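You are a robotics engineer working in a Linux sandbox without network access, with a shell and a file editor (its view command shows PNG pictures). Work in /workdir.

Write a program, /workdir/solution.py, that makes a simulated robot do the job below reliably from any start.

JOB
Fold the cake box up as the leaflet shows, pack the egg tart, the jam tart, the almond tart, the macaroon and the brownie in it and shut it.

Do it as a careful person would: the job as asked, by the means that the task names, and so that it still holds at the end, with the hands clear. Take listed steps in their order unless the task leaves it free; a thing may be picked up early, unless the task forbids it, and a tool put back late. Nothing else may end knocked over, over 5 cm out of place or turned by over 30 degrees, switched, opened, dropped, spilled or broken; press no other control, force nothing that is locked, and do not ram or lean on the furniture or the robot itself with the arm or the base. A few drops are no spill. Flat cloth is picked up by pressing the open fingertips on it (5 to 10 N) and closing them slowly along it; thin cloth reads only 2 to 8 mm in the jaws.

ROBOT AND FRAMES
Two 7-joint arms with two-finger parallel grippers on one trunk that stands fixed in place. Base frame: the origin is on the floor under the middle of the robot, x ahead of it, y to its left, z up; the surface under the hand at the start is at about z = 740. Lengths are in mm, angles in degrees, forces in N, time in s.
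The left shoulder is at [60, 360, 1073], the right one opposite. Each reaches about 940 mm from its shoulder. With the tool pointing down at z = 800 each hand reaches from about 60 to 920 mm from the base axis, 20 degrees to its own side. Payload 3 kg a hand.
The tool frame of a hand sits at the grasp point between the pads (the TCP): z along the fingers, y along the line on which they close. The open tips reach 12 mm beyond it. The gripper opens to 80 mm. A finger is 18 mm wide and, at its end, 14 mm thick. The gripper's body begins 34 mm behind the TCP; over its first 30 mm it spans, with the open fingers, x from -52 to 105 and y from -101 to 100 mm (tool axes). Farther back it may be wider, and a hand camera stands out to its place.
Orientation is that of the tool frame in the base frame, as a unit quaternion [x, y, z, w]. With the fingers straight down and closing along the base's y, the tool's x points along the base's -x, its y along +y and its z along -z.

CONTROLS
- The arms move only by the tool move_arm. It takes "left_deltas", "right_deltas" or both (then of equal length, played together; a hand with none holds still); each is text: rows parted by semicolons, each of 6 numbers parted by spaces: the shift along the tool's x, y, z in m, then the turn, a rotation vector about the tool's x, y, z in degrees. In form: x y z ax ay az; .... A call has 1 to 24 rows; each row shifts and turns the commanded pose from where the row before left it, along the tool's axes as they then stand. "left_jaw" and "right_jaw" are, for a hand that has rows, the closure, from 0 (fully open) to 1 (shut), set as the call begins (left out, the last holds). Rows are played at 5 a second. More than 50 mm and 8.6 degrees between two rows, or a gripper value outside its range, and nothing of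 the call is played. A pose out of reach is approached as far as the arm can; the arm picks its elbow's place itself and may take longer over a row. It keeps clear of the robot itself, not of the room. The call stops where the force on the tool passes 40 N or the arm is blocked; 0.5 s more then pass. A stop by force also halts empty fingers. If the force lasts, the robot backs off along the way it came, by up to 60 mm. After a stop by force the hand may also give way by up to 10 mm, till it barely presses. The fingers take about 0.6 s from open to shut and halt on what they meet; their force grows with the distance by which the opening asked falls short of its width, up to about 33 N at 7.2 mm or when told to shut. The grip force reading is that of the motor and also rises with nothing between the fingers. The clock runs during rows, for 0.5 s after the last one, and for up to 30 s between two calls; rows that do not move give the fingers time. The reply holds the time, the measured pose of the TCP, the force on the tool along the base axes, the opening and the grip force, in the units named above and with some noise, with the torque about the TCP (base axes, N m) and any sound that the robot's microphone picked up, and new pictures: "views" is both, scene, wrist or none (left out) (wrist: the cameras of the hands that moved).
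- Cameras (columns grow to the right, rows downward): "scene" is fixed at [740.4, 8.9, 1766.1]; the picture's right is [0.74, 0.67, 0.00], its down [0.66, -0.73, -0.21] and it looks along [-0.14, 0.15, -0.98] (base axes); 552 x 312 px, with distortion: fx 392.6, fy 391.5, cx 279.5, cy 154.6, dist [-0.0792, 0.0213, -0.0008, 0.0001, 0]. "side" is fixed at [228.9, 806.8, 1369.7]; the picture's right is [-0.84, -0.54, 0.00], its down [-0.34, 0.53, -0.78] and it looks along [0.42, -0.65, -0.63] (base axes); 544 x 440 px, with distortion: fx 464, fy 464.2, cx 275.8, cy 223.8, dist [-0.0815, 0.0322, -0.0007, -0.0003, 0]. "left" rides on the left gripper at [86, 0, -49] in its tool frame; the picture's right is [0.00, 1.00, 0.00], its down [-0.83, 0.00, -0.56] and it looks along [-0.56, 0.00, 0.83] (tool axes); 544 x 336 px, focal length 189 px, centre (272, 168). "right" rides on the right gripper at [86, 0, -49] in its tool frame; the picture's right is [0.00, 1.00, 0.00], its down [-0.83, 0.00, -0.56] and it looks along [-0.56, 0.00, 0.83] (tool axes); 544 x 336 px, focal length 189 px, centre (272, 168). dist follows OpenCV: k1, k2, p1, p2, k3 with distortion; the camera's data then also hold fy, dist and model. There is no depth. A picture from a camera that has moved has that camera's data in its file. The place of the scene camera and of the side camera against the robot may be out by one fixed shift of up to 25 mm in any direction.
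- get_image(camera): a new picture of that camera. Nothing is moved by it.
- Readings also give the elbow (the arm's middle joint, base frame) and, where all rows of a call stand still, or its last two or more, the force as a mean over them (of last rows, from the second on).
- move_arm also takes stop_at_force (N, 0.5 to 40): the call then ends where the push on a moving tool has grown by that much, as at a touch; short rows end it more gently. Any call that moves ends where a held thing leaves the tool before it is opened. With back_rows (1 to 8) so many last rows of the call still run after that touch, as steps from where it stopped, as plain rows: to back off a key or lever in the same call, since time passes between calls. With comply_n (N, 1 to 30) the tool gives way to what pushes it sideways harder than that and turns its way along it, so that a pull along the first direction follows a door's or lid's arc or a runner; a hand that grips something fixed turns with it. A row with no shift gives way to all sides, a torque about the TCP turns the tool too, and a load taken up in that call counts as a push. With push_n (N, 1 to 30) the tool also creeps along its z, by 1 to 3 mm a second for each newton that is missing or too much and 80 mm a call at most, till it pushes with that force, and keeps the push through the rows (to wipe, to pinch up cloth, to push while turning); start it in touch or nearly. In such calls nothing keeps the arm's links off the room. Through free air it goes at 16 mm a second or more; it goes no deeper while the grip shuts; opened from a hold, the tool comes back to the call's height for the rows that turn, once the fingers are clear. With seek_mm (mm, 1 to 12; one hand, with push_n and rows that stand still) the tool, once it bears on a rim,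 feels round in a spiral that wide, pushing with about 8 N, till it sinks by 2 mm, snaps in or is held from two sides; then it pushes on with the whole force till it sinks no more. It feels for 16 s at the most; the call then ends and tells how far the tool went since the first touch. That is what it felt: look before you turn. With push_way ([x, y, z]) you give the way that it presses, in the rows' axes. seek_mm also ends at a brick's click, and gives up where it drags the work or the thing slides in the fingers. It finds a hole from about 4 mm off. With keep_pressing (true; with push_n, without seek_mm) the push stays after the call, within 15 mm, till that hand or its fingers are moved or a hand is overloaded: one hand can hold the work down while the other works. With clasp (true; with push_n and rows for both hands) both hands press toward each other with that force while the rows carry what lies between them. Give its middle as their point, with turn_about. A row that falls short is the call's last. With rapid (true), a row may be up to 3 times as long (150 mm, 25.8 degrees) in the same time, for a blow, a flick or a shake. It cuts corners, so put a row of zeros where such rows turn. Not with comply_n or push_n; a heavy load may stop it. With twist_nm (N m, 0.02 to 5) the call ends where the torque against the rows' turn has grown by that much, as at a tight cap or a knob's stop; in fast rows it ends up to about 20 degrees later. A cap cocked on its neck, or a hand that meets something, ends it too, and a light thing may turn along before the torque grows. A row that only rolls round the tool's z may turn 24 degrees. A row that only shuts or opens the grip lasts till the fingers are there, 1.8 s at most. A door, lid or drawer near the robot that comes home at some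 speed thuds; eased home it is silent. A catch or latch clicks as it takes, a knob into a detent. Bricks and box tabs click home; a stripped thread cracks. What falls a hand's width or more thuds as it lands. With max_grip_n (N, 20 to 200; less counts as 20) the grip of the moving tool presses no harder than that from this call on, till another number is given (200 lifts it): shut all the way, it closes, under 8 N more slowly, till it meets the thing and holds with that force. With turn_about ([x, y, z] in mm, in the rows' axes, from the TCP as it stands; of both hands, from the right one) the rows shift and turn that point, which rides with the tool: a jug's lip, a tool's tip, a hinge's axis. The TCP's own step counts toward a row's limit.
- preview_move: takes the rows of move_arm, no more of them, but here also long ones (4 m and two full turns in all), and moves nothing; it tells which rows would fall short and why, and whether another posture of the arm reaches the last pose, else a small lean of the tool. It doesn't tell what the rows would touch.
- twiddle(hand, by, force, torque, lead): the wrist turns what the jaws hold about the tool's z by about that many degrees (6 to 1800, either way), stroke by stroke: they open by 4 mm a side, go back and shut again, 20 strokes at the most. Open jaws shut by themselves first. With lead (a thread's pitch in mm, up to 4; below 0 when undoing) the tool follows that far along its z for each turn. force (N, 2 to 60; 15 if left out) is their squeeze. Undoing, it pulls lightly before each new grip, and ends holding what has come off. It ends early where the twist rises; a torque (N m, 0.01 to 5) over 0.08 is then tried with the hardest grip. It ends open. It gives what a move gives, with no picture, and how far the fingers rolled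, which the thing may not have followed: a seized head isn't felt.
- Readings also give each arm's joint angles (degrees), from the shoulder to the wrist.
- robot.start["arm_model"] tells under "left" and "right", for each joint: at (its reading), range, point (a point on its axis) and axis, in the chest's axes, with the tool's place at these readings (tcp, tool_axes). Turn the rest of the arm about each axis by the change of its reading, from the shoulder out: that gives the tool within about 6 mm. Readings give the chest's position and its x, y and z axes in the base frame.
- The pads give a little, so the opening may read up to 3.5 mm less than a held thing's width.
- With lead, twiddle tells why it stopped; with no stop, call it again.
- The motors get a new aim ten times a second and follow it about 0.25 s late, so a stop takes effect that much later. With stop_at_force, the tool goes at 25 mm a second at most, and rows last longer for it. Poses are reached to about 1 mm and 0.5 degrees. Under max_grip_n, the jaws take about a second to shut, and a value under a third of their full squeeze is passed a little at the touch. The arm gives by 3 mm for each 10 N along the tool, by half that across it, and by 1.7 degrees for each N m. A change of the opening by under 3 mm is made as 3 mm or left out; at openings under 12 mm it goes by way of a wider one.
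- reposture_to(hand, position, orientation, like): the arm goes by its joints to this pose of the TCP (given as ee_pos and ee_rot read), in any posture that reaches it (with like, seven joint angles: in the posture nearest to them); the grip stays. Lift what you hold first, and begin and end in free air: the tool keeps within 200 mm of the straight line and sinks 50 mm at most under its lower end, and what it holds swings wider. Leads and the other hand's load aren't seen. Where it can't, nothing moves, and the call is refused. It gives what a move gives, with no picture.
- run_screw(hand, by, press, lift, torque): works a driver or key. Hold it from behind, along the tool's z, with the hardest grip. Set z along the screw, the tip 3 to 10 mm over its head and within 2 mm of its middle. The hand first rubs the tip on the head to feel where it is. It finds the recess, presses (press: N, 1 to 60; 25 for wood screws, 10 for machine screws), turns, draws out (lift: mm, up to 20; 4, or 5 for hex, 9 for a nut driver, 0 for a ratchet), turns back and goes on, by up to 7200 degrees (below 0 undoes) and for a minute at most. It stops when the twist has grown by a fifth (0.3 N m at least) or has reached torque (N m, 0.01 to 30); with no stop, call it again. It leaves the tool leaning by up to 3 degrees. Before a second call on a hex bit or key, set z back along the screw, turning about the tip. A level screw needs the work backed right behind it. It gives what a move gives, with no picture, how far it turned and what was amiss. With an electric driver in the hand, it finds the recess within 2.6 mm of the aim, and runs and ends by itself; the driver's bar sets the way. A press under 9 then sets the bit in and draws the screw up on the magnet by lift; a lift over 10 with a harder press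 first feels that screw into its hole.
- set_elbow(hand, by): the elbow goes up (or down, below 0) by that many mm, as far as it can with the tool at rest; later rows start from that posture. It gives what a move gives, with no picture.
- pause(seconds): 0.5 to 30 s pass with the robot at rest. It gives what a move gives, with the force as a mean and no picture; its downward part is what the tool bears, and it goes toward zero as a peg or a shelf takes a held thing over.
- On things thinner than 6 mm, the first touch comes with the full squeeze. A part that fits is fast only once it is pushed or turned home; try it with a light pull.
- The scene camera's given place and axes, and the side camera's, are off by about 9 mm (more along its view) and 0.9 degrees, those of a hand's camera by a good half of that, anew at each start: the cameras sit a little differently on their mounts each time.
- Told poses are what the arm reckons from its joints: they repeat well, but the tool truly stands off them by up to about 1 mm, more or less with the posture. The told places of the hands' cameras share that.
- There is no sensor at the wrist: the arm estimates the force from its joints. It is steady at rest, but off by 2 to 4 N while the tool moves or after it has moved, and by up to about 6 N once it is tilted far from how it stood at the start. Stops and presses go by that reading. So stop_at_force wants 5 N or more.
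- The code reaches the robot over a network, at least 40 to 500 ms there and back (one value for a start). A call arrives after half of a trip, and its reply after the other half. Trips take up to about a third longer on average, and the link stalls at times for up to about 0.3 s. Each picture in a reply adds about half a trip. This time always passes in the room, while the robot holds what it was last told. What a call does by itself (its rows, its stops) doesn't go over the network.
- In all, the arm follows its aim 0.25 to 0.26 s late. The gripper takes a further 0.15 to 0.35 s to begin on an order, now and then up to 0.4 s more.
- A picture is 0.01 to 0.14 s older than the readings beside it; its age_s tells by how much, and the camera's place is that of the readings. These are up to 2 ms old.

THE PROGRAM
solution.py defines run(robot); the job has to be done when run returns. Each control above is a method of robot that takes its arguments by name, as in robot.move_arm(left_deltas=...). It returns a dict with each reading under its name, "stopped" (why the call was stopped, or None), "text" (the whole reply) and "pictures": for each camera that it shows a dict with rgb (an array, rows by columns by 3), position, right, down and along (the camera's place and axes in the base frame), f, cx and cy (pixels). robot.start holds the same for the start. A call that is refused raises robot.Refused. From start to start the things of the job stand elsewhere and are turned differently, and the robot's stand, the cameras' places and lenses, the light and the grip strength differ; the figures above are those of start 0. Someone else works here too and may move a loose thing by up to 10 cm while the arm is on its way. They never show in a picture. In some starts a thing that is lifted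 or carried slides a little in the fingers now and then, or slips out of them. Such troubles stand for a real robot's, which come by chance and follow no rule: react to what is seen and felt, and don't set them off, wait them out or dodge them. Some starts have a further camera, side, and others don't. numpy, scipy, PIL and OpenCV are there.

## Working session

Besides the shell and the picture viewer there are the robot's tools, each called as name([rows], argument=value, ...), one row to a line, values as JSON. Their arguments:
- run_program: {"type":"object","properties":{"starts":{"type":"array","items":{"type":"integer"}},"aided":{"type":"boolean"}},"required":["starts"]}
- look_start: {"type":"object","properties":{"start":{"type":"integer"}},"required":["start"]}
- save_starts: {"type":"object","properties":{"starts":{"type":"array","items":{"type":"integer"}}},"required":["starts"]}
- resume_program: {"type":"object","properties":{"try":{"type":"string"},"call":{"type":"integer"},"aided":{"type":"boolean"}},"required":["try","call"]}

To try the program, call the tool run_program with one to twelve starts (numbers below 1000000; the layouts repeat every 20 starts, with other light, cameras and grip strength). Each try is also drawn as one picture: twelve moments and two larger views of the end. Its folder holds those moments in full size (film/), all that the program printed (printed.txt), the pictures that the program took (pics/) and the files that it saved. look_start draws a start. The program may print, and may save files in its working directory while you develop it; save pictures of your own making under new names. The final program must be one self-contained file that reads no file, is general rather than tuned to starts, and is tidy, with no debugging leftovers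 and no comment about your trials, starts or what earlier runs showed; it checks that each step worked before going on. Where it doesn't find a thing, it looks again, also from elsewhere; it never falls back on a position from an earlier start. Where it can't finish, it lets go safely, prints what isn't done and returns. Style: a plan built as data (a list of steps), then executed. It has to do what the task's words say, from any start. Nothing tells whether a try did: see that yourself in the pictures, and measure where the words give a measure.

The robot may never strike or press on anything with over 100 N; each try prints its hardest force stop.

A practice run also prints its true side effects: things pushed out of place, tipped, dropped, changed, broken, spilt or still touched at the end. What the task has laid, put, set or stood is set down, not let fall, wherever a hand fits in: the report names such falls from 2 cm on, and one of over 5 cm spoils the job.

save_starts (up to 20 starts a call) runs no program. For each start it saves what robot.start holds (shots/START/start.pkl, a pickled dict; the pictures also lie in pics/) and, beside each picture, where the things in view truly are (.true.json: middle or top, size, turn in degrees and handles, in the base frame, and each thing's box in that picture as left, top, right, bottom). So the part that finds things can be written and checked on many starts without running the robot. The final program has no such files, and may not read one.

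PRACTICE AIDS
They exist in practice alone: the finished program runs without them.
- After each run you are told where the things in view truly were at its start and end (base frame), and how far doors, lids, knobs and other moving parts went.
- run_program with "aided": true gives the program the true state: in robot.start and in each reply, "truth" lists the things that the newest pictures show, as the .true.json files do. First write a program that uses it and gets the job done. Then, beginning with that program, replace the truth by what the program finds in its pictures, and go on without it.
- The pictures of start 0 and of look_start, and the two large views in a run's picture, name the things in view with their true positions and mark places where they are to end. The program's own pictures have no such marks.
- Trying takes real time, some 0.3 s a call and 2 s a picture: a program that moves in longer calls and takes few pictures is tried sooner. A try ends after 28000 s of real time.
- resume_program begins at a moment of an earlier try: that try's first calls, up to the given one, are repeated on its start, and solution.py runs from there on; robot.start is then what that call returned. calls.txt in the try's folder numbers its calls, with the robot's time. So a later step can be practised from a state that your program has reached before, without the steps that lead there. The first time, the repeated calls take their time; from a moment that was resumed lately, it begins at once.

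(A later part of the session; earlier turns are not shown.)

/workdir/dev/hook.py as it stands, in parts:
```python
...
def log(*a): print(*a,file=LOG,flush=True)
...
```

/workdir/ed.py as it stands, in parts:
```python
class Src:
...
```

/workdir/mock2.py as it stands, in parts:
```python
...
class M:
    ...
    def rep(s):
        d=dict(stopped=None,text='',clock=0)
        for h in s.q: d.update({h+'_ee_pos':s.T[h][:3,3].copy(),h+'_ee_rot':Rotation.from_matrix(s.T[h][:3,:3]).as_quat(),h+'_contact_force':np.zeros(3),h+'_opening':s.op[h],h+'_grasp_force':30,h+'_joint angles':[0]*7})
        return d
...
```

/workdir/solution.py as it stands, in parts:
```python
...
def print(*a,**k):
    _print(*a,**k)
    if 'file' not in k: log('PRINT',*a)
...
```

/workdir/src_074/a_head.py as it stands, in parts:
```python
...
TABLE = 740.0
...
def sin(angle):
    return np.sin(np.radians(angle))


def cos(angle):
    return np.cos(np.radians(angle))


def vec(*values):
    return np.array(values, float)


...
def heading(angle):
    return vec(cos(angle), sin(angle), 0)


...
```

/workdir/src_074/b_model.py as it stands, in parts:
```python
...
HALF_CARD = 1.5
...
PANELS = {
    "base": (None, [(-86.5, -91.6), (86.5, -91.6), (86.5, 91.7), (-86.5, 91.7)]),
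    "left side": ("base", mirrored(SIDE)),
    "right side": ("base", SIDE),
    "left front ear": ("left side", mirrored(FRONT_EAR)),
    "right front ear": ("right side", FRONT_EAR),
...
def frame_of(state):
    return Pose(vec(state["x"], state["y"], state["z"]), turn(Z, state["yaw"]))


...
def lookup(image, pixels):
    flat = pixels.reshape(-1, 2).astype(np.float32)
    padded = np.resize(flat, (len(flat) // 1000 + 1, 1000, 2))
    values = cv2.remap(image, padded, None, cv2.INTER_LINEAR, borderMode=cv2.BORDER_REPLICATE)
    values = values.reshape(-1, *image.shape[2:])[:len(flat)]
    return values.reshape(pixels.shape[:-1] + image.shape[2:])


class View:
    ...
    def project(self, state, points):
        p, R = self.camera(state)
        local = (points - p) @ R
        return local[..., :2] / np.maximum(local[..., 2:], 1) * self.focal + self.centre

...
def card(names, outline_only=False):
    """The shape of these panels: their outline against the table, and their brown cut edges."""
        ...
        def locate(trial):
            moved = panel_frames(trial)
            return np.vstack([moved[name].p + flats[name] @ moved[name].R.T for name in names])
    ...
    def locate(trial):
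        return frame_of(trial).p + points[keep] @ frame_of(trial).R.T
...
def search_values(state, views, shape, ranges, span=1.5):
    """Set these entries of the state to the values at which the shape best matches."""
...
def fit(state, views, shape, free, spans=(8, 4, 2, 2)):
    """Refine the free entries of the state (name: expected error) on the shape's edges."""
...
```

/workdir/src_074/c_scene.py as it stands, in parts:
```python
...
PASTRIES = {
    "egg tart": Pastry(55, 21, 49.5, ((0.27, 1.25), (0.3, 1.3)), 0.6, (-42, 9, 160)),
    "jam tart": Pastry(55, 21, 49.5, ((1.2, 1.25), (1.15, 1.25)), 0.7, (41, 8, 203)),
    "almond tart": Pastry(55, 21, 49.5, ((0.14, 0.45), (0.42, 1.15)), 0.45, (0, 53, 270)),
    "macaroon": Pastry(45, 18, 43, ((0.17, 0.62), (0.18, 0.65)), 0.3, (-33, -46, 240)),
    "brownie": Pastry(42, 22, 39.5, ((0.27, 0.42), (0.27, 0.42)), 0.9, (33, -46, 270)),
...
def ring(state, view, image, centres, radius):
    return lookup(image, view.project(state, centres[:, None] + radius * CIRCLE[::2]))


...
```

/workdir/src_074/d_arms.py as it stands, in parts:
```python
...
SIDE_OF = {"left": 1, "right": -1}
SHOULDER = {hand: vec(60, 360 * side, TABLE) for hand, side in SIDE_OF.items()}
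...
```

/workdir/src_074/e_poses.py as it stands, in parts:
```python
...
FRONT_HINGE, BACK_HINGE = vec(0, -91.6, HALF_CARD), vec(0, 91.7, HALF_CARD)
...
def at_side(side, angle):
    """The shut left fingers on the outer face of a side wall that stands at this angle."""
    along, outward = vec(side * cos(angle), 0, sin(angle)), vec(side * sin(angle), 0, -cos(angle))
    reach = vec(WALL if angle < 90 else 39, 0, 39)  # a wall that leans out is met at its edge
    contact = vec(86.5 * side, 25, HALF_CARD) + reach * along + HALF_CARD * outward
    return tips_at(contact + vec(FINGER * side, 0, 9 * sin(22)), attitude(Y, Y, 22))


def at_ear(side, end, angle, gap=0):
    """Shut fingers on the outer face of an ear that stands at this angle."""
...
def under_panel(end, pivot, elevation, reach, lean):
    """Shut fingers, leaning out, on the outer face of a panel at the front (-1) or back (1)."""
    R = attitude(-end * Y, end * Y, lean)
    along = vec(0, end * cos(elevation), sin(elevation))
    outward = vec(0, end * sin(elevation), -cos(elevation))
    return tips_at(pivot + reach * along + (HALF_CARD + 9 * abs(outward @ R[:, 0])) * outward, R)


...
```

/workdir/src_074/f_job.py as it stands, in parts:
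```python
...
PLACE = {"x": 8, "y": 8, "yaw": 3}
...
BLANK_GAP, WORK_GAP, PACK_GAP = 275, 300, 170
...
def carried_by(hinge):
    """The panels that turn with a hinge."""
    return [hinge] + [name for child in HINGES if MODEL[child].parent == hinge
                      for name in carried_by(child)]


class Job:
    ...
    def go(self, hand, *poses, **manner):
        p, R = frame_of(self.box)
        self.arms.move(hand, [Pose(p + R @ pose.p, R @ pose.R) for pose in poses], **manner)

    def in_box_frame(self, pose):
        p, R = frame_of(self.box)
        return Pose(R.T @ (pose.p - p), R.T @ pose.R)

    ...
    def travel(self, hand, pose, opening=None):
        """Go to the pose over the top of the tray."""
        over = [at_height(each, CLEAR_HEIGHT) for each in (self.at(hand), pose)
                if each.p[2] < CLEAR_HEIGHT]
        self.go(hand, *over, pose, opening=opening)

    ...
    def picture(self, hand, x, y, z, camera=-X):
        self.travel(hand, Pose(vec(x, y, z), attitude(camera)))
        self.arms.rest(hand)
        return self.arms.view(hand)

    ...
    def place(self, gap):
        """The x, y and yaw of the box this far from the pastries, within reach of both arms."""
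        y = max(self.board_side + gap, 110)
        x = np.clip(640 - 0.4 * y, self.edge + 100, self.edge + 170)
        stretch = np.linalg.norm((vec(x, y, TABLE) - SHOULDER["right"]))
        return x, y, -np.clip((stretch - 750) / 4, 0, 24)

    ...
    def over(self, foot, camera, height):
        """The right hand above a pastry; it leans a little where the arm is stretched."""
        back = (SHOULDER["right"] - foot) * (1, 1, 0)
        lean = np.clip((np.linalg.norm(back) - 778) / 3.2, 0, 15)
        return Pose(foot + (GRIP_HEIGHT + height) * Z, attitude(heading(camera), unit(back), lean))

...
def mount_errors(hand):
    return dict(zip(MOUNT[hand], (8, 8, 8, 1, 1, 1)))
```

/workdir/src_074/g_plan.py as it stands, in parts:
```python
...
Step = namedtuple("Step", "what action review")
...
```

```bash
cd /workdir && sed -n 331,790p src/f_job.py && cat src/g_plan.py
```

```text
        y = max(self.board_side + gap, 110)
        x = np.clip(640 - 0.4 * y, self.edge + 100, self.edge + 170)
        stretch = np.linalg.norm((vec(x, y, TABLE) - SHOULDER["right"]))
        return x, y, -np.clip((stretch - 750) / 4, 0, 24)

    def drag_to_edge(self, point):
        """Drag the blank by the fingertips until this point of it is just short of the table's edge."""
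        for _ in range(5):
            p, R = frame_of(self.box)
            dx = self.edge + 14 - 9 * abs(R[0, 1]) - (p + R @ point)[0]
            dy = self.place(BLANK_GAP)[1] - p[1]
            if -5 < dx < 4 and abs(dy) < 15:
                return
            way = np.array([(np.clip(dx, -abs(dy), 0), dy, 0), (dx, dy, 0)]) @ R / 0.94
            press = tips_at(vec(0, 65, 2 * HALF_CARD - 5), attitude(Y))
            self.travel("left", shifted(press, 13 * Z), opening=0)
            self.bear_down("left", press)
            self.go("left", *(shifted(press, each) for each in way), step=10)
            self.go("left", shifted(self.at("left"), 20 * Z), step=7)
            self.box.update(x=p[0] + dx, y=p[1] + dy)
            self.look(60)
        raise Trouble("the blank does not follow the fingers")

    def fold_left_side(self, name):
        """Let the side jut out over the table's edge and hook it from below."""
        if self.box[name] > 50:
            return
        hand, other, fold = "right", "left", FOLDS[name]
        if np.linalg.norm(vec(self.edge + 100, self.place(BLANK_GAP)[1], TABLE) - SHOULDER[hand]) > 820:
            hand, other, fold = other, hand, fold._replace(hinge=fold.hinge * X, camera=Y)
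        self.drag_to_edge(fold.hinge)
        rim = fold.hinge - fold.length * fold.inward - 5.5 * Z
        self.park(other)
        self.travel(hand, shifted(hook(fold, rim - 9 * X, -20), 30 * Z), opening=80)
        self.go(hand, hook(fold, rim - 9 * X, -20), hook(fold, rim + 7 * X, -20), step=7)
        for lean in (-19, -2):
            self.bear_down(hand, self.stand_fork(hand, fold, lean, 80, 10))
        self.drive_over(hand, fold, 23, fold.leans[-1][0])
        self.park("right")
        self.look_at(name)
        if self.box[name] < 55:
            raise Trouble("the left side is not up")

    def fold_right_side(self, name):
        """Tip the blank over the table's edge, so that a finger gets under the far side."""
        overhang = 40
        if self.box[name] > 42:
            return
        self.park("left")
        self.pinch("right", -1, -20)
        self.slide("right", self.edge + 86.5 - overhang, self.place(BLANK_GAP)[1])
        self.box["left side"] = 90.0
        self.look(230)
        fold, grip = FOLDS[name], self.at("right")
        pivot = vec(self.edge - self.box["x"], 0, 0)
        rim = Pose(fold.hinge + (fold.length - 6) * X, grip.R)
        lever = rim.p[0] + 6 - pivot[0]
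        high, low = np.degrees(46 / lever), np.degrees(28 / lever)
        under = hook(fold, swung(rim, pivot, -Y, low).p, -28)
        self.travel("left", shifted(under, 25 * X + 70 * Z), opening=80)
        self.go("right", swung(shifted(grip, -Z), pivot, -Y, high), step=3, swivel=3)
        self.go("left", shifted(under, 25 * X), step=15)
        self.go("left", under, step=6)
        self.go("right", swung(shifted(grip, -Z), pivot, -Y, low - 1), step=3, swivel=3)
        self.unpinch("right")
        self.park("right")
        self.lift_hooked("left", fold, fold.leans[-1][0])
        self.look_at(name)
        if self.box[name] <= 42:
            raise Trouble("the right side is not up")

    def move_to_work(self):
        place = self.place(WORK_GAP)
        self.park("left")
        self.pinch("right", -1, -20)
        self.slide("right", *place)
        self.unpinch("right")
        self.park("right")
        self.look_at_sides()
        self.check_place(place)

    def check_place(self, place):
        if np.linalg.norm(frame_of(self.box).p[:2] - place[:2]) > 15:
            raise Trouble("the box did not come along")

    def set_side_upright(self, name):
        """The right hand holds the opposite wall, the left one pushes this one over."""
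        side = -1 if "left" in name else 1

        def bend(top):
            self.park("left")
            self.pinch("right", -side, -58, lean=25)
            self.heave("right", -7)
            start = self.box[name] - 14
            self.travel("left", shifted(at_side(side, start), 35 * Z), opening=0)
            self.go("left", at_side(side, start), step=12)
            self.go("left", *(at_side(side, angle) for angle in (*np.arange(start, top, 6), top, top)))
            self.go("left", *(at_side(side, angle) for angle in np.linspace(top, 78, 9)[1:]),
                    *(shifted(at_side(side, 78), z * Z) for z in (12, 35, 65)))
            self.unpinch("right")
            self.park("right")
            self.look_at_sides()
        self.settle(name, bend)

    # ------------------------------------------------------------ the ears and the front

    def fold_ear(self, name):
        """One hand holds the side wall, the other sweeps the ear round."""
        side, end = -1 if "left" in name else 1, -1 if "front" in name else 1
        worker, holder = ("right", "left") if end < 0 else ("left", "right")

        def bend(top):
            self.park(worker)
            self.pinch(holder, side, 70 if end < 0 else -58)
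            self.heave(holder, -3)
            start = self.box[name] - 35
            self.travel(worker, shifted(at_ear(side, end, start, gap=8), 30 * Z), opening=0)
            self.go(worker, at_ear(side, end, start, gap=8), step=15)
            self.go(worker, *(at_ear(side, end, angle) for angle in (*np.arange(start, top, 10), top, top)))
            self.go(worker, *(at_ear(side, end, angle) for angle in np.linspace(top, 100, 6)[1:]),
                    *(shifted(at_ear(side, end, 100), z * Z) for z in (10, 25, 50, 75)))
            if worker == "right":
                self.park("right")
            self.unpinch(holder)
            self.park("right")
            self.look_at(name)
        self.settle(name, bend)

    def raise_front(self):
        """Raise the front wall and roll its top and the inner wall over, without locking them."""
        x, R = -62, attitude(Y, -Y, 45)
        self.park("right")
        self.pinch("left", -1, 35, lean=30)
        self.slide("left", *self.place(WORK_GAP)[:2])
        self.heave("left", 65)
        self.travel("right", tips_at(vec(x, -218, 54), R), opening=0)
        self.go("right", tips_at(vec(x, -203, 30), R), tips_at(vec(x, -182, 19), R), step=8)
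        self.heave("left", -6)
        self.go("right", *(under_panel(-1, FRONT_HINGE + x * X, angle, 80, min(37 + 0.4 * angle, 50))
                           for angle in np.arange(20, 89, 4)))
        top = vec(x, -89, 50)
        for first, last in ((90, 185), (185, 205), (205, 225)):
            self.go("right", *(under_panel(-1, top + 0.2 * (angle - 90) * X, angle, 36,
                                           np.interp(angle, (90, 220), (50, 35)))
                               for angle in np.arange(first, last + 1, 5)))
            if self.arms.push("right") > 15:
                break
        self.go("right", *(under_panel(-1, top + 22 * X, angle, 40, 45)
                           for angle in np.linspace(last - 15, 100, 8)))
        self.go("right", shifted(self.at("right"), vec(0, -70, 30)), step=15)
        self.park("right")
        self.unpinch("left")
        view = self.look_at_front()
        if front_lies_flat(self.box, view):
            raise Trouble("the front wall is not up")

    def look_at_front(self):
        """The front's white panels are hard to tell apart, but the slots show if it is locked."""
        self.locked = False
        self.box.update(SPRUNG)
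        view = self.look(unsure=FRONT + EARS[:2])
        if not slots_open(self.box, view):
            self.locked = True
            self.box.update(LOCKED)
        return view

    def move_to_pastries(self):
        place = self.place(PACK_GAP)
        self.park("right", 235 + self.box["y"] - place[1])
        self.pinch("left", -1, 35)
        self.slide("left", *place)
        self.unpinch("left")
        self.look_at_front()
        self.check_place(place)

    def lock_front(self):
        """Press the inner wall down and squeeze it against the front wall: the tabs click in."""
        self.park("right")
        # Held upright, the side wall stops the front wall before it can lever the ears inward.
        self.pinch("left", -1, 62, lean=30)
        self.heave("left", -6)
        y, z = on_inner_wall(*ROLL[0])
        self.travel("right", astride_front(y - 16, z + 50, 54), opening=54)
        self.go("right", astride_front(y - 16, z + 4, 54), step=15)
        self.go("right", *(astride_front(*on_inner_wall(*key), 54) for key in ROLL), step=5)
        for dip in (22, 35, 47, 58, 68, 78):
            y, z = -84.8 + 39.5 * cos(dip - 2), 49.5 - 39.5 * sin(dip - 2)
            self.go("right", astride_front(y, z, y + 93.5), opening=y + 93.5, step=3)
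        self.go("right", *[astride_front(-83, 12, 8)] * 3, opening=0)
        for _ in range(4):
            # The tabs scrape over the base: rocking the hand eases them along.
            if self.arms.opening("right") > 12.5:
                self.go("right", astride_front(-94, 15, 0), step=2)
                self.go("right", astride_front(-88.3, 10, 0), step=2)
        for depth in (6, 9, 12):
            # The palm presses on the wall's top while the jaws move the tabs over their slots.
            home = self.pressed("right", astride_front(-88.3, 7, 0), depth)
            self.go("right", self.at("right"), self.at("right"), opening=16)
            self.go("right", home, step=3)
            self.go("right", home, home, home, home, opening=0)
            if self.arms.clicks >= 2:
                break
        self.go("right", home, home, opening=30)
        self.go("right", astride_front(-88.3, 12, 0), astride_front(-88.3, 70, 0), step=15)
        self.park("right")
        self.unpinch("left")
        self.look_at_front()
        if not self.locked or self.arms.clicks < 2:
            raise Trouble("the tabs are not in their slots")

    # ------------------------------------------------------------ the back wall and the lid

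    def hold_tray(self):
        if self.pinching.get("right", 0) > PINCH_HEIGHT + 4:
            self.unpinch("right")
        if "right" not in self.pinching:
            self.park("left")
            self.pinch("right", -1, -25)
            self.heave("right", -5)

    def raise_back(self, name):
        """Lift the tray, set it down with the lid on the left fingers, and sweep the lid up."""
        if self.box[name] > 20:
            return
        self.hold_tray()
        entry = tips_at(vec(-50, 341, 9), attitude(-Y, Y, 50))
        self.travel("left", shifted(entry, vec(0, 42, 30)), opening=0)
        self.heave("right", 54)
        self.go("left", shifted(entry, vec(0, 25, 5)), entry, step=9)
        self.heave("right", -6)
        self.go("left", *lid_sweep(-50, [
            (2, 4, 195, 50), (18, 33, 192, 55), (28, 66, 188, 62), (28, 92, 175, 70),
            (32, 97, 110, 70), (42, 102, 60, 68), (56, 108, 32, 62), (72, 118, 14, 55),
            (84, 120, 0, 50), (91, 100, -6, 50), (70, 100, 10, 60), (45, 90, 60, 70),
            (35, 75, 170, 70), (20, 35, 235, 60)]))
        self.go("left", shifted(self.at("left"), 110 * Z))
        self.box.update({name: 36.0, "lid": 22.0})
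        self.look_at(name)
        if self.box[name] < 15:
            raise Trouble("the back wall is not up")

    def hook_lid_flap(self, name, top):
        """Hook a wing or the flap while the lid is in the air, then fold it with the lid pinned."""
        fold = FOLDS[name]
        rim = fold.hinge - fold.length * fold.inward
        roll = 11 if name == "left lid wing" else 0  # the wrist cannot lean far toward the robot
        under = hook(fold, rim + 8 * fold.inward + 22 * Z, roll - 25)
        way, foot = [shifted(under, -22 * fold.inward)], fold.hinge + 26 * fold.inward
        wall, elevation = self.box["back wall"], self.box["back wall"] + self.box["lid"]
        lying = inside_lid(foot, wall, elevation)[2] < 42
        if not lying:
            low = np.degrees(np.arcsin(35 / (foot - BACK_HINGE)[1]))
            way = [shifted(way[0], inside_lid(foot, *stage) - inside_lid(foot, low, low))
                   for stage in np.linspace((wall + 9, elevation + 17), (low, low), 11)]
        self.travel("left", shifted(way[0], 60 * Z), opening=80)
        if lying:
            self.heave("right", 0)
            grip = self.at("right")
            self.go("right", shifted(swung(grip, rim, Y, roll), 40 * Z), step=6, swivel=2)
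        self.go("left", *way, step=12)
        self.go("left", under, step=5)
        if lying:
            self.set_down("right", grip)
            self.heave("right", -5)
        self.lift_hooked("left", fold, top)

    def fold_lid_flap(self, name):
        def bend(top):
            self.hold_tray()
            if self.box[name] < 45:
                self.hook_lid_flap(name, top)
            else:
                self.bend_further(name, top)
            self.box.update({"back wall": 2.0, "lid": 4.0, name: SPRING_BACK * top})
            self.look_at(name)
        self.settle(name, bend)

    def inspect_tray(self):
        self.park("left")
        self.release("right")
        self.park("right")
        self.look(-20)
        self.park("left")

    # ------------------------------------------------------------ the pastries

    def over(self, foot, camera, height):
        """The right hand above a pastry; it leans a little where the arm is stretched."""
        back = (SHOULDER["right"] - foot) * (1, 1, 0)
        lean = np.clip((np.linalg.norm(back) - 778) / 3.2, 0, 15)
        return Pose(foot + (GRIP_HEIGHT + height) * Z, attitude(heading(camera), unit(back), lean))

    def from_middle(self, point):
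        """How far the point is from the tray's middle, toward the nearest wall."""
        return np.abs(self.in_box_frame(Pose(point, np.eye(3))).p[:2]).max()

    def spot(self, name, view, around, span):
        """The pastry in this view, standing on the board, on the table or in the box."""
        pastry = find_pastries(self.box, view, [name], around, span).get(name)
        if pastry:
            fit(pastry, [view], outline(name), {"x": 8, "y": 8, "z": 6, "yaw": 5}, (3, 2, 2))
            level = (TABLE + 2 * HALF_CARD if self.from_middle(frame_of(pastry).p) < 80
                     else BOARD if pastry["z"] > TABLE + 3 else TABLE)
            sight = frame_of(pastry).p + PASTRIES[name].height * Z - view.camera(pastry).p
            pastry.update(zip("xyz", frame_of(pastry).p + sight * (level - pastry["z"]) / sight[2]))
            fit(pastry, [view], outline(name), {"x": 5, "y": 5, "yaw": 5}, (3, 2))
        return pastry

    def find_again(self, name):
        """Look for the pastry where it was last seen, then from further off."""
        last = self.pastries[name]
        for offset, camera, span in (((0, 0, 100), 200, 110), ((0, 0, 200), 250, 200),
                                     ((-70, 90, 220), 180, 240), ((-40, -90, 220), 180, 240)):
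            self.travel("right", self.in_box_frame(self.over(last + vec(*offset[:2], 0), camera, offset[2])))
            view = self.arms.view("right")
            found = find_pastries(self.box, view, self.pastries, last, span, self.packed.values())
            self.pastries.update({each: frame_of(pastry).p for each, pastry in found.items()})
            pastry = name in found and self.spot(name, view, self.pastries[name], 9)
            if pastry:
                return pastry
        raise Trouble(f"the {name} is not to be seen")

    def grasp_heading(self, name, pastry):
        """The heading of the camera at which the fingers have the most room."""
        width, slot = PASTRIES[name].width, PASTRIES[name].slot[2] + self.box["yaw"]
        others = [foot for other, foot in {**self.pastries, **self.packed}.items() if other != name]

        def merit(camera):
            fingers = frame_of(pastry).p + np.outer((1, -1), heading(camera + 90)) * (width / 2 + 13)
            gaps = [np.linalg.norm(finger - foot) for finger in fingers for foot in others]
            gaps += [30 + abs(self.from_middle(finger) - 86.5) for finger in fingers]
            return min(*gaps, 52) - 0.03 * abs(camera - slot)
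        if name == "brownie":
            return max((180 + wrap(pastry["yaw"], 90) + turns for turns in (0, 90)), key=merit)
        return max(np.arange(130, 310, 10), key=merit)

    def check_held(self, name, before, tolerance):
        """A pastry that is still held looks as it did before, between the fingers."""
        seen = between_fingers(self.box, self.arms.view("right"), name)
        if difference(before, seen) > tolerance:
            self.taken_from = None
            raise Trouble(f"the {name} is not in the fingers")

    def pick(self, name):
        width, grip = PASTRIES[name].width, PASTRIES[name].grip
        pastry = self.find_again(name)
        for _ in range(4):
            foot, camera = frame_of(pastry).p, self.grasp_heading(name, pastry)
            self.arms.move("right", [self.over(foot, camera, 65)], opening=width + 12)
            self.arms.move("right", [self.over(foot, camera, 42)])
            pastry = self.spot(name, self.arms.view("right"), foot, 45) or self.find_again(name)
            self.pastries[name] = frame_of(pastry).p
            if np.linalg.norm(self.pastries[name] - foot) < 6:
                break
        else:
            raise Trouble(f"the {name} does not stay in one place")
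        foot = self.pastries[name]
        if name == "brownie":
            camera += wrap(pastry["yaw"] - camera, 90)
        self.arms.move("right", [self.over(foot, camera, height) for height in (30, 0)], step=10)
        self.arms.move("right", [self.over(foot, camera, 0)] * 4, opening=grip)
        self.taken_from = self.at("right")
        seen = between_fingers(self.box, self.arms.view("right"), name)
        self.arms.move("right", [self.over(foot, camera, height) for height in (3, 8, 16, 24)])
        self.check_held(name, seen, 0.3)
        return seen

    def pack(self, name):
        width, (x, y, camera) = PASTRIES[name].width, PASTRIES[name].slot
        down = Pose(vec(x, y, 2 * HALF_CARD + GRIP_HEIGHT + 1), attitude(heading(camera)))
        seen = self.pick(name)
        self.go("right", at_height(self.at("right"), 84), step=10)
        self.go("right", at_height(down, 84), step=20, swivel=6)
        self.check_held(name, seen, PASTRIES[name].sheen)
        self.go("right", shifted(down, 35 * Z), down, step=9)
        self.go("right", down, down, opening=width + 3)
        self.taken_from = None
        self.pastries[name] = frame_of(self.box).p + frame_of(self.box).R @ vec(x, y, 2 * HALF_CARD)
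        self.go("right", *(shifted(down, z * Z) for z in (8, 18, 30, 55, 90)))
        pastry = self.spot(name, self.arms.view("right"), self.pastries[name], 30)
        if not pastry or np.linalg.norm(frame_of(pastry).p - self.pastries[name]) > 11:
            raise Trouble(f"the {name} does not stand in its place")
        self.packed[name] = self.pastries.pop(name)

    # ------------------------------------------------------------ shutting

    def prop_lid(self):
        """Tip the tray about its front edge and set it down with the lid on the left fingers."""
        self.pinch("right", -1, -25, lean=8)
        grip, entry = self.at("right"), tips_at(vec(SWING_X, 290, 42), attitude(-Y, Y, 70))
        self.travel("left", shifted(entry, vec(0, 56, 6)), opening=0)
        self.go("right", swung(grip, vec(0, -93, 0), X, 10.5), step=3, swivel=2)
        self.go("left", entry, step=9)
        self.set_down("right", grip)
        self.unpinch("right")

    def swing_lid(self):
        """Swing the lid over and get astride its hinge, while the right fingertips pin the front wall."""
        self.prop_lid()
        R = attitude(Y, -Y, 65)  # lying this low, the hand is out of the flap's way
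        pin = tips_at(vec(SWING_X, -88.5, 51.5) + 9 * R[:, 0], R)
        self.travel("right", shifted(pin, 8 * Z), opening=60)
        self.bear_down("right", self.pressed("right", pin, 8))
        self.go("left", *lid_sweep(SWING_X, LATER_SWING if "lid" in self.bent else FIRST_SWING))
        self.bent["lid"] = 65
        self.go("left", astride_back(13, 51.5, 22))
        self.go("left", *[astride_back(13, 51.5, 22)] * 4, opening=80)
        self.go("left", astride_back(9, 42, 30), astride_back(0, 40, 31), step=3, swivel=2)
        self.go("right", shifted(pin, 3 * Z), step=4)
        self.go("right", drawn_back(self.at("right"), 70), step=20)
        self.park("right")

    def tuck_flap(self):
        """Push the flap back and lower the lid until the flap's edge is behind the front wall."""
        self.go("right", at_flap(-170, 70), opening=0)
        self.go("right", at_flap(-112, 78))
        self.go("right", at_flap(-100, 78), at_flap(-76, 66), step=4)
        self.go("left", astride_back(0, 40, 18), swivel=1)
        self.go("right", at_flap(-90, 67), step=4)
        self.go("right", at_flap(-170, 90))

    def shut(self):
        """One left finger brings the lid down and presses it home; the other one backs the tray."""
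        elevation = self.box["back wall"] + self.box["lid"]
        if elevation < 120:
            self.swing_lid()
        else:
            self.travel("left", astride_back(13, 120, 24), opening=80)
            self.go("left", astride_back(13, 40, 24), step=8)
        self.go("left", astride_back(0, 40, 24), step=3, swivel=2)
        if elevation < 168:
            self.tuck_flap()
        self.go("left", astride_back(0, 40, 6), swivel=1, touch=16)
        self.go("left", *(drawn_back(self.at("left"), z) for z in (2, 5, 10, 20, 35, 60)))
        self.measure_lid()
        if self.box["back wall"] + self.box["lid"] < 177:
            raise Trouble("the lid is not shut")

    def measure_lid(self, find_tray=False):
        """The left hand keeps high, for the lid may have sprung up."""
        self.park("right", 330)
        self.go("left", at_height(self.at("left"), 270))
        views = [self.picture("left", -45, y, 270) for y in (55, -55)]
        elevation = lid_elevation(self.box, views)
        self.box.update({"back wall": min(elevation, 88), "lid": max(elevation - 88, 0)})
        try:
            if find_tray:
                self.look(-85, unsure=LID)
        finally:
            self.go("left", at_height(self.at("left"), 270), Pose(vec(0, 235, 270), attitude(-X)))
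            self.park("left")


def mount_errors(hand):
    return dict(zip(MOUNT[hand], (8, 8, 8, 1, 1, 1)))


# ---------------------------------------------------------------- the plan

# The review is the look that tells how things stand after the step has failed.
Step = namedtuple("Step", "what action review")


def crease_step(what, action, name):
    return Step(what.format(name), partial(action, name=name), partial(Job.look_at, name=name))


PLAN = [
    Step("find the blank, the table's edge and the pastries", Job.survey, Job.find_blank),
    crease_step("fold up the {}", Job.fold_left_side, "left side"),
    crease_step("fold up the {}", Job.fold_right_side, "right side"),
    Step("slide the blank back onto the table", Job.move_to_work, Job.look_at_sides),
    *(Step(f"set the {side} upright", partial(Job.set_side_upright, name=side), Job.look_at_sides)
      for side in SIDES),
    *(crease_step("fold in the {}", Job.fold_ear, ear) for ear in EARS),
    Step("fold up the front wall", Job.raise_front, Job.look_at_front),
    Step("slide the tray next to the pastries", Job.move_to_pastries, Job.look_at_front),
    Step("lock the inner wall's tabs", Job.lock_front, Job.look_at_front),
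    crease_step("fold up the {}", Job.raise_back, "back wall"),
    *(crease_step("fold the {}", Job.fold_lid_flap, flap)
      for flap in ("right lid wing", "left lid wing", "lid flap")),
    Step("look into the open box", Job.inspect_tray, Job.let_go),
    *(Step(f"pack the {name}", partial(Job.pack, name=name), Job.inspect_tray) for name in PASTRIES),
    Step("shut the lid", Job.shut, partial(Job.measure_lid, find_tray=True)),
]
ATTEMPTS = 4


def carry_out(job, step):
    """Try a step a few times, letting go and looking afresh in between."""
    for attempt in range(ATTEMPTS):
        try:
            if attempt:
                step.review(job)
            step.action(job)
            return True
        except (Trouble, job.arms.robot.Refused) as trouble:
            print(f"Could not {step.what}: {trouble}")
            job.let_go()
    return False


def run(robot):
    job = Job(robot)
    for number, step in enumerate(PLAN):
        if not carry_out(job, step):
            print("Not done:", "; ".join(each.what for each in PLAN[number:]))
            return
    print("The box is folded, packed and shut.")
```

```bash
cd /workdir && cat build dev/hook.py lg sm; ls; nproc
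```

```text
#!/usr/bin/env python3
"""build [final] | [last=N] [from=runs/DIR:STEP] [exp=name]"""
import sys,glob,pickle,base64
src=''.join(open(f).read() for f in sorted(glob.glob('/workdir/src/[a-g]_*.py')))
o=dict(a.split('=') for a in sys.argv[1:] if '=' in a)
if 'final' not in sys.argv:
    src+=open('/workdir/dev/hook.py').read()
    if 'last' in o: src+=f"LAST={o['last']}\n"
    if 'from' in o:
        d,s=o['from'].split(':'); n,st=pickle.load(open(f'/workdir/runs/{d}/states.pkl','rb'))[int(s)]
        src+=f"STATE={base64.b64encode(st)!r}; FIRST={s}; CALL={n}\n"; print('resume',d,'call',n)
    if 'exp' in o: src+=open(f"/workdir/dev/{o['exp']}.py").read()
compile(src,'solution.py','exec'); open('/workdir/solution.py','w').write(src)


# ================= dev hook =================
import sys, pickle, time, base64
np.set_printoptions(precision=1, suppress=True, linewidth=220)
SH={'left side':'LS','right side':'RS','left front ear':'LF','right front ear':'RF','left back ear':'LB','right back ear':'RB','front wall':'FW','wall top':'WT','inner wall':'IW','back wall':'BW','lid':'LID','left lid wing':'LW','right lid wing':'RW','lid flap':'FL'}
LOG=open('log.txt','w')
def log(*a): print(*a,file=LOG,flush=True)
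def where():
    f=sys._getframe(1); out=[]
    while f:
        n=f.f_code.co_name
        if f.f_globals is globals() and n not in('move','go','call','where','run','carry_out','view','lf','settle'): out.append(f'{n}:{f.f_lineno}')
        f=f.f_back
    return '<'.join(out[:3])
class Spy:
    def __init__(s,robot,n=0):
        s.r=robot; s.start=robot.start; s.Refused=robot.Refused; s.n=n; s.job=None; s.T={}; s.seen={}; s.clock=0; s.last=robot.start
    def __getattr__(s,name):
        def call(**k):
            try: r=getattr(s.r,name)(**k)
            except s.Refused as e:
                log('REFUSED',name,where(),str(e)[:200]); raise
            s.n+=1; s.clock=r.get('clock',s.clock); s.last=r
            if 'truth' in r and r.get('pictures'):
                s.seen={t['name']:t for t in r['truth']}; s.T.update(s.seen)
            if name in('move_arm','set_elbow','reposture_to'):
              for h in('left','right'):
                if h+'_deltas' not in k and k.get('hand')!=h: continue
                p,R=frame_of(s.job.box); q=R.T@(np.array(r[h+'_ee_pos'])-p)
                notes=[l[:160] for l in r['text'].split('\n') if not l.startswith(('clock','left_','right_','chest','left joints allow','right joints allow','stops so far','stopped in'))]
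                log(f"  {s.n} t{s.clock:.0f} {h[0]} {where()} n{k.get(h+'_deltas','').count(';')+1} p{q} F{R.T@np.array(r[h+'_contact_force'])} o{r[h+'_opening']:.0f}/{r[h+'_grasp_force']:.0f} q{np.round(r[h+'_joint angles']).astype(int)}",'STOP '+str(r['stopped'])[:80] if r['stopped'] else '',*notes)
              if WATCH and any(w in where() for w in WATCH) and name=='move_arm':
                for c in WATCHCAM: s.snap('',c)
            elif name=='get_image' and 'snap' not in where(): log(f"  {s.n} t{s.clock:.0f} pic {k['camera']} {where()}")
            return r
        return call
    def truth(s):
        b=s.seen.get('cake box',{})
        return f"{b.get('centre')} {b.get('yaw')} tilt{b.get('tilt')} "+' '.join(f"{SH[n[9:]]}={s.seen[n]['now']:.0f}" for n in sorted(s.seen) if n[9:] in SH and abs(s.seen[n]['now'])>0.5)
    def snap(s,tag,*cams):
        for c in cams or('scene',):
            try: s.get_image(camera=c)
            except s.Refused: continue
            log('SNAP',tag,c,s.truth())
def est(b): return f"[{b['x']:.1f}, {b['y']:.1f}] {b['yaw']:.1f} "+' '.join(f'{SH[h]}={b[h]:.0f}' for h in sorted(HINGES) if abs(b[h])>0.5)
_lf=Job.look
def lf(s,*a,**k):
    t=time.process_time()
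    try:
        v=_lf(s,*a,**k); log('LOOK est',est(s.box),f'agree {agreement(s.box,[v],card(PANELS),100):.2f} cpu {time.process_time()-t:.1f}'); return v
    finally:
        if s.arms.robot.seen: log('     tru',s.arms.robot.truth())
Job.look=lf
_spot=Job.spot
def sp(s,name,*a):
    r=_spot(s,name,*a); t=s.arms.robot.seen.get(name,{})
    log('SPOT',name,r and np.array([r[k] for k in('x','y','z','yaw')]),'tru',t.get('centre'),t.get('yaw'),t.get('tilt')); return r
Job.spot=sp
_la=difference
def difference(a,b):
    r=_la(a,b); name=sys._getframe(1).f_locals['name']; t=SPY.seen.get(name,{})
    log('HELD',name,'%.2f'%r,'tru',t and np.array(t['centre'])-SPY.job.arms.measured('right').p,t.get('tilt')); return r
_ff=front_lies_flat
def front_lies_flat(st,view):
    flat, front = {**st, **dict.fromkeys(FRONT, 0.0)}, card(FRONT, outline_only=True)
    fit(flat, [view], front, {"x": 2, "y": 2, "front wall": 4}, (5, 3, 2))
    log('FLAT %.2f'%agreement(flat,[view],front)); return _ff(st,view)
_le=lid_elevation
def lid_elevation(st,views):
    r=_le(st,views); log('LID elevation',r,'tru',SPY.truth()); return r
_print=print
def print(*a,**k):
    _print(*a,**k)
    if 'file' not in k: log('PRINT',*a)
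def dump(job): return {**{k:v for k,v in vars(job).items() if k!='arms'},'aim':{h:tuple(p) for h,p in job.arms.aim.items()},'reply':{k:v for k,v in job.arms.reply.items() if k.startswith(('left_','right_'))}}
WATCH=(); WATCHCAM=("right",); STATE=None; FIRST=0; LAST=99; CALL=0
def run(robot):
    global SPY
    SPY=spy=Spy(robot,CALL); states={}
    if STATE: d=pickle.loads(base64.b64decode(STATE)); spy.start=d.pop('reply')
    job=spy.job=Job(spy)
    if STATE:
        job.arms.aim={h:Pose(*p) for h,p in d.pop('aim').items()}; vars(job).update(d)
    for number,step in enumerate(PLAN):
        if number<FIRST: continue
        states[number]=(spy.n,pickle.dumps(dump(job))); pickle.dump(states,open('states.pkl','wb'))
        if number>LAST: break
        log(f'STEP {number} call {spy.n} t{spy.clock:.0f} {step.what}')
        if not carry_out(job,step):
            print('FAILED at step',number,'call',spy.n); return
        if number==0: log('edge',job.edge,'pastries',job.pastries,'est',est(job.box),np.array([job.box[k] for k in MOUNT['left']+MOUNT['right']]))
    if EXPERIMENT: EXPERIMENT(job,spy)
    print('done, calls',spy.n)
EXPERIMENT=None
#!/bin/bash
# lg DIR [fromstep] : compact log
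awk -v s="STEP ${2:-0} " 'index($0,s)==1{p=1} p||s=="STEP 0 "' /workdir/runs/$1/log.txt | sed 's/ q\[[^]]*\]//; s/travel:[0-9]*<//; s/  */ /g; s/\[ /[/g; s/SNAP  *[a-z]* //; s/ tilt0//' | cut -c1-${3:-150}
#!/bin/bash
# sm RUN : one-line-per-event summary of all starts of a run
for d in /workdir/runs/$1_start*; do echo "== $(basename $d): $(grep -c . $d/log.txt) lines, last $(grep '^STEP' $d/log.txt | tail -1 | cut -c1-60)"; awk '/^STEP/{s=$2} /PRINT|LID elev|REFUSED/{print "  s" s, substr($0,1,170)} /STOP/ && !/held thing/{i=index($0,"STOP"); print "  s" s, $1,$3,$4, substr($0,i,70)}' $d/log.txt; done
build
dev
ed.py
kin.py
lg
log.txt
mk
mock.py
mock2.py
pics
runs
shots
sm
solution.py
src
src_061
src_066
src_067
src_074
start0
tmp
tools.py
vt.py
2
```

```bash
cd /workdir && awk 'length>100{print FILENAME":"FNR": "length}' src/*.py; ./build final; python3 -m pyflakes solution.py 2>&1 | head; python3 - <<'E'
import ast,re
s=open('/workdir/solution.py').read()
t=ast.parse(s)
names=set()
for n in ast.walk(t):
    if isinstance(n,(ast.FunctionDef,ast.ClassDef)): names.add(n.name)
for n in t.body:
    if isinstance(n,ast.Assign):
        for x in ast.walk(n.targets[0]):
            if isinstance(x,ast.Name): names.add(x.id)
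for n in sorted(names):
    c=len(re.findall(r'\b'+n+r'\b',s))
    if c<2: print('unused',n)
E
cat ed.py
```

```text
src/b_model.py:262: 102
src/c_scene.py:2: 110
src/c_scene.py:30: 103
src/c_scene.py:41: 101
src/c_scene.py:51: 103
src/c_scene.py:113: 102
src/c_scene.py:157: 101
src/c_scene.py:160: 103
src/d_arms.py:84: 108
src/d_arms.py:116: 105
src/e_poses.py:31: 103
src/f_job.py:8: 104
src/f_job.py:53: 103
src/f_job.py:182: 107
src/f_job.py:191: 101
src/f_job.py:241: 105
src/f_job.py:243: 102
src/f_job.py:337: 104
src/f_job.py:359: 104
src/f_job.py:427: 103
src/f_job.py:449: 108
src/f_job.py:469: 101
src/f_job.py:644: 109
src/f_job.py:659: 101
src/f_job.py:728: 106
src/g_plan.py:27: 101
python3.13: No module named pyflakes
unused run
class Src:
    def __init__(s,n): import glob; s.p=glob.glob(f'/workdir/src/{n}_*.py')[0]; s.t=open(s.p).read()
    def __enter__(s): return s
    def __exit__(s,e,*a):
        if e is None: open(s.p,'w').write(s.t)
    def rep(s,a,b,n=1):
        assert s.t.count(a)==n or (n==0 and a in s.t),(s.t.count(a),a); s.t=s.t.replace(a,b)
    def span(s,a,b,new):
        assert s.t.count(a)==1,(s.t.count(a),a); i=s.t.index(a); j=s.t.index(b,i+1); s.t=s.t[:i]+new+s.t[j:]
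```

```bash
cd /workdir && python3 - <<'E'
from ed import Src
with Src('b') as s:
    s.rep('''            return np.hstack([np.sum((view.project(trial, e.locate(trial)) - e.pixels) * e.normals, 1)
                              for view, e in zip(views, edges)]) - offset
''','''            moves = [(view.project(trial, each.locate(trial)) - each.pixels) * each.normals
                     for view, each in zip(views, edges)]
            return np.vstack(moves).sum(axis=1) - offset
''')
with Src('c') as s:
    s.rep("# ---------------------------------------------------------------- the table, the slots, the lid, the pastries\n","# ---------------------------------------------------------------- the table, the slots, the lid\n")
    s.rep('''    profiles = [lookup(view.pale, view.project(state, p + grid * (side, 1, 1) @ R.T)).mean(axis=(1, 2))
                for side in (-1, 1)]
''','''    patches = [view.project(state, p + grid * (side, 1, 1) @ R.T) for side in (-1, 1)]
    profiles = [lookup(view.pale, patch).mean(axis=(1, 2)) for patch in patches]
''')
    s.rep('''        patches = [lookup(view.pale, view.project(state, p + flat[:, :, 0] @ R.T)) for view in views]
''','''        points = p + flat[:, :, 0] @ R.T
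        patches = [lookup(view.pale, view.project(state, points)) for view in views]
''')
    s.rep('''# A tint is log(red / green)''','''# ---------------------------------------------------------------- the pastries

# A tint is log(red / green)''')
    s.rep('''# The slot is its place in the box, with the heading of the hand's camera that leaves the fingers room.
''','''# The slot is its place in the box, with a heading of the hand that leaves the fingers room.
''')
    s.rep('''        return np.sqrt(np.exp(-0.5 * np.sum(np.square(misses), axis=-1)).mean(axis=-1).prod(axis=0))
''','''        chances = np.exp(-0.5 * np.sum(np.square(misses), axis=-1))
        return np.sqrt(chances.mean(axis=-1).prod(axis=0))
''')
    s.rep('''    *inside, outside = (ring(state, view, image, feet + level * Z, share * width) for share in shares)
''','''    centres = feet + level * Z
    *inside, outside = (ring(state, view, image, centres, share * width) for share in shares)
''')
    s.rep('''    for choice in sorted(product(*options), key=lambda each: -np.prod([score for score, _ in each])):
''','''    choices = sorted(product(*options), key=lambda each: -np.prod([score for score, _ in each]))
    for choice in choices:
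''')
    s.rep('''        if all(np.linalg.norm(a - b) > 46 for a, b in (*combinations(feet, 2), *product(feet, taken))):
            return found
''','''        pairs = (*combinations(feet, 2), *product(feet, taken))
        if all(np.linalg.norm(a - b) > 46 for a, b in pairs):
            return found

''')
with Src('d') as s:
    s.rep('''                hand=hand, position=[620, 420 * SIDE_OF[hand], 980], like=[0, 15, 0, 120, 0, 45, joints[6]],
                orientation=list(self.reply[f"{hand}_ee_rot"]))
''','''                hand=hand, position=[620, 420 * SIDE_OF[hand], 980],
                orientation=list(self.reply[f"{hand}_ee_rot"]),
                like=[0, 15, 0, 120, 0, 45, joints[6]])
''')
    s.rep('''                gaps = [np.linalg.norm(p - here.p) + 100 * np.linalg.norm(R - here.R) for p, R in played]
''','''                gaps = [np.linalg.norm(p - here.p) + 100 * np.linalg.norm(R - here.R)
                        for p, R in played]
''')
with Src('e') as s:
    s.rep('''    return lean, stand * cos(lean) + contact * cos(slope) + HALF_CARD * (sin(slope) - sin(lean)) - heel
''','''    span = stand * cos(lean) + contact * cos(slope) + HALF_CARD * (sin(slope) - sin(lean))
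    return lean, span - heel
''')
with Src('f') as s:
    s.rep('''# From the box's middle to the nearest pastry: for the flat blank, for a hand at its front, for the tray
''','''# From the box's middle to the nearest pastry: as a blank, with a hand at its front, as a tray
''')
    s.rep('''        self.box.update(zip("xy", np.mean([aim.p for aim in self.arms.aim.values()], axis=0)), z=TABLE)
''','''        between_hands = np.mean([aim.p for aim in self.arms.aim.values()], axis=0)
        self.box.update(x=between_hands[0], y=between_hands[1], z=TABLE)
''')
    s.rep('''            views = [self.picture("left", *(nearest + offset + x * X)) for x in (0, 100)[:1 + bool(moved)]]
''','''            views = [self.picture("left", *(nearest + offset + x * X))
                     for x in ((0, 100) if moved else (0,))]
''')
    s.rep('''                    search_values(box, views, card(carried_by(hinges[0])), ranges, 1.5 * len(hinges))
''','''                    shape = card(carried_by(hinges[0]))
                    search_values(box, views, shape, ranges, 1.5 * len(hinges))
''')
    s.rep('''        right = [self.picture("right", *place) for place in ((-70, -170, 210, -Y), (-80, -160, 190, -X))]
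        blank = card(PANELS, outline_only=True)
        fit(self.box, left + right, blank, {**PLACE, **mount_errors("left"), **mount_errors("right")},
            (16, 12, 8, 4, 2, 2))
''','''        right = [self.picture("right", *place) for place in
                 ((-70, -170, 210, -Y), (-80, -160, 190, -X))]
        blank = card(PANELS, outline_only=True)
        free = {**PLACE, **mount_errors("left"), **mount_errors("right")}
        fit(self.box, left + right, blank, free, (16, 12, 8, 4, 2, 2))
''')
    s.rep('''"""Drag the blank by the fingertips until this point of it is just short of the table's edge."""''','''"""Drag the blank by the fingertips until this point is just short of the table's edge."""''')
    s.rep('''        if np.linalg.norm(vec(self.edge + 100, self.place(BLANK_GAP)[1], TABLE) - SHOULDER[hand]) > 820:
''','''        at_edge = vec(self.edge + 100, self.place(BLANK_GAP)[1], TABLE)
        if np.linalg.norm(at_edge - SHOULDER[hand]) > 820:
''')
    s.rep('''            self.go("left", *(at_side(side, angle) for angle in (*np.arange(start, top, 6), top, top)))
''','''            sweep = (*np.arange(start, top, 6), top, top)
            self.go("left", *(at_side(side, angle) for angle in sweep))
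''')
    s.rep('''            self.go(worker, *(at_ear(side, end, angle) for angle in (*np.arange(start, top, 10), top, top)))
''','''            sweep = (*np.arange(start, top, 10), top, top)
            self.go(worker, *(at_ear(side, end, angle) for angle in sweep))
''')
    s.rep('''        self.go("right", *(under_panel(-1, FRONT_HINGE + x * X, angle, 80, min(37 + 0.4 * angle, 50))
                           for angle in np.arange(20, 89, 4)))
''','''        hinge = FRONT_HINGE + x * X
        self.go("right", *(under_panel(-1, hinge, angle, 80, min(37 + 0.4 * angle, 50))
                           for angle in np.arange(20, 89, 4)))
''')
    s.rep('''        for offset, camera, span in (((0, 0, 100), 200, 110), ((0, 0, 200), 250, 200),
                                     ((-70, 90, 220), 180, 240), ((-40, -90, 220), 180, 240)):
            self.travel("right", self.in_box_frame(self.over(last + vec(*offset[:2], 0), camera, offset[2])))
''','''        for x, y, z, camera, span in ((0, 0, 100, 200, 110), (0, 0, 200, 250, 200),
                                      (-70, 90, 220, 180, 240), (-40, -90, 220, 180, 240)):
            self.travel("right", self.in_box_frame(self.over(last + vec(x, y, 0), camera, z)))
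''')
    s.rep('''            fingers = frame_of(pastry).p + np.outer((1, -1), heading(camera + 90)) * (width / 2 + 13)
''','''            fingers = frame_of(pastry).p + np.outer((1, -1), heading(camera + 90)) * reach
''')
    s.rep('''        width, slot = PASTRIES[name].width, PASTRIES[name].slot[2] + self.box["yaw"]
''','''        reach, slot = PASTRIES[name].width / 2 + 13, PASTRIES[name].slot[2] + self.box["yaw"]
''')
    s.rep('''"""Swing the lid over and get astride its hinge, while the right fingertips pin the front wall."""''','''"""Swing the lid over and get astride its hinge; the right hand pins the front wall."""''')
with Src('g') as s:
    s.rep('''    *(Step(f"pack the {name}", partial(Job.pack, name=name), Job.inspect_tray) for name in PASTRIES),
''','''    *(Step(f"pack the {name}", partial(Job.pack, name=name), Job.inspect_tray)
      for name in PASTRIES),
''')
E
awk 'length>100{print FILENAME":"FNR": "length}' src/*.py; ./build; timeout 300 python3 mock2.py 3 2>&1 | tail -5; sed -n '/def look(/,/def look_at(/p' src/f_job.py; grep -n "STEP 13" -A30 runs/074_start15/log.txt | cut -c1-200 | grep -v "^[0-9]*-  [0-9]* t[0-9]* [lr] "
```

```text
layout 3 edge 391 pmax -88.0 453 calls 912 s
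    find the blank, the ta | l picture:919 lim4j7
    def look(self, y=0, moved=(), unsure=()):
        """Find the box again; moved gives the range in which each of some hinges may now stand."""
        loose = {name for hinge in moved for name in carried_by(hinge)}
        known = [name for name in PANELS if name not in unsure]
        steady = card([name for name in known if name not in loose])
        nearest = vec(max(-45, 395 - self.box["x"]), y, self.headroom(y))
        for offset in (vec(0, 0, 0), vec(-30, 20, 70), vec(20, 0, 110)):
            # One picture cannot tell a steep wall from a shallow one on the same line of sight.
            views = [self.picture("left", *(nearest + offset + x * X))
                     for x in ((0, 100) if moved else (0,))]
            for lost in (False, True):
                box = dict(self.box)
                if lost:
                    search_place(box, views[0], steady, 120, 30)
                fit(box, views, steady, PLACE, (10, 6, 3, 2))
                for hinges in self.search_order(moved):
                    ranges = {h: np.arange(moved[h][0], moved[h][1] + 1, 3.0 * len(hinges))
                              for h in hinges}
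                    shape = card(carried_by(hinges[0]))
                    search_values(box, views, shape, ranges, 1.5 * len(hinges))
                bent = {h: 4 for h in HINGES
                        if (box[h] != 0 or h in moved) and not (self.locked and h in LOCKED)}
                fit(box, views, card(known), {**PLACE, **bent}, (5, 3, 2, 2))
                if agreement(box, views, card(known), least=100) > 0.6:
                    self.box = box
                    return views[0]
        raise Trouble("the box is not to be made out")

    def look_at(self, name):
357:STEP 13 call 307 t657 fold up the back wall
375-  325 t711 pic left picture:908<look:918<look_at:937
377-  327 t713 pic left picture:908<look:918<look_at:937
379-  329 t719 pic left picture:908<look:918<look_at:937
381-  331 t722 pic left picture:908<look:918<look_at:937
383-  333 t727 pic left picture:908<look:918<look_at:937
385-  335 t729 pic left picture:908<look:918<look_at:937
386-     tru [560.0, 142.0, 742.0] 1.0 tilt0 BW=30 FW=90 IW=97 LB=89 LF=90 LS=91 RF=90 RS=89 WT=82
387-PRINT Could not fold up the back wall: the box is not to be made out
```

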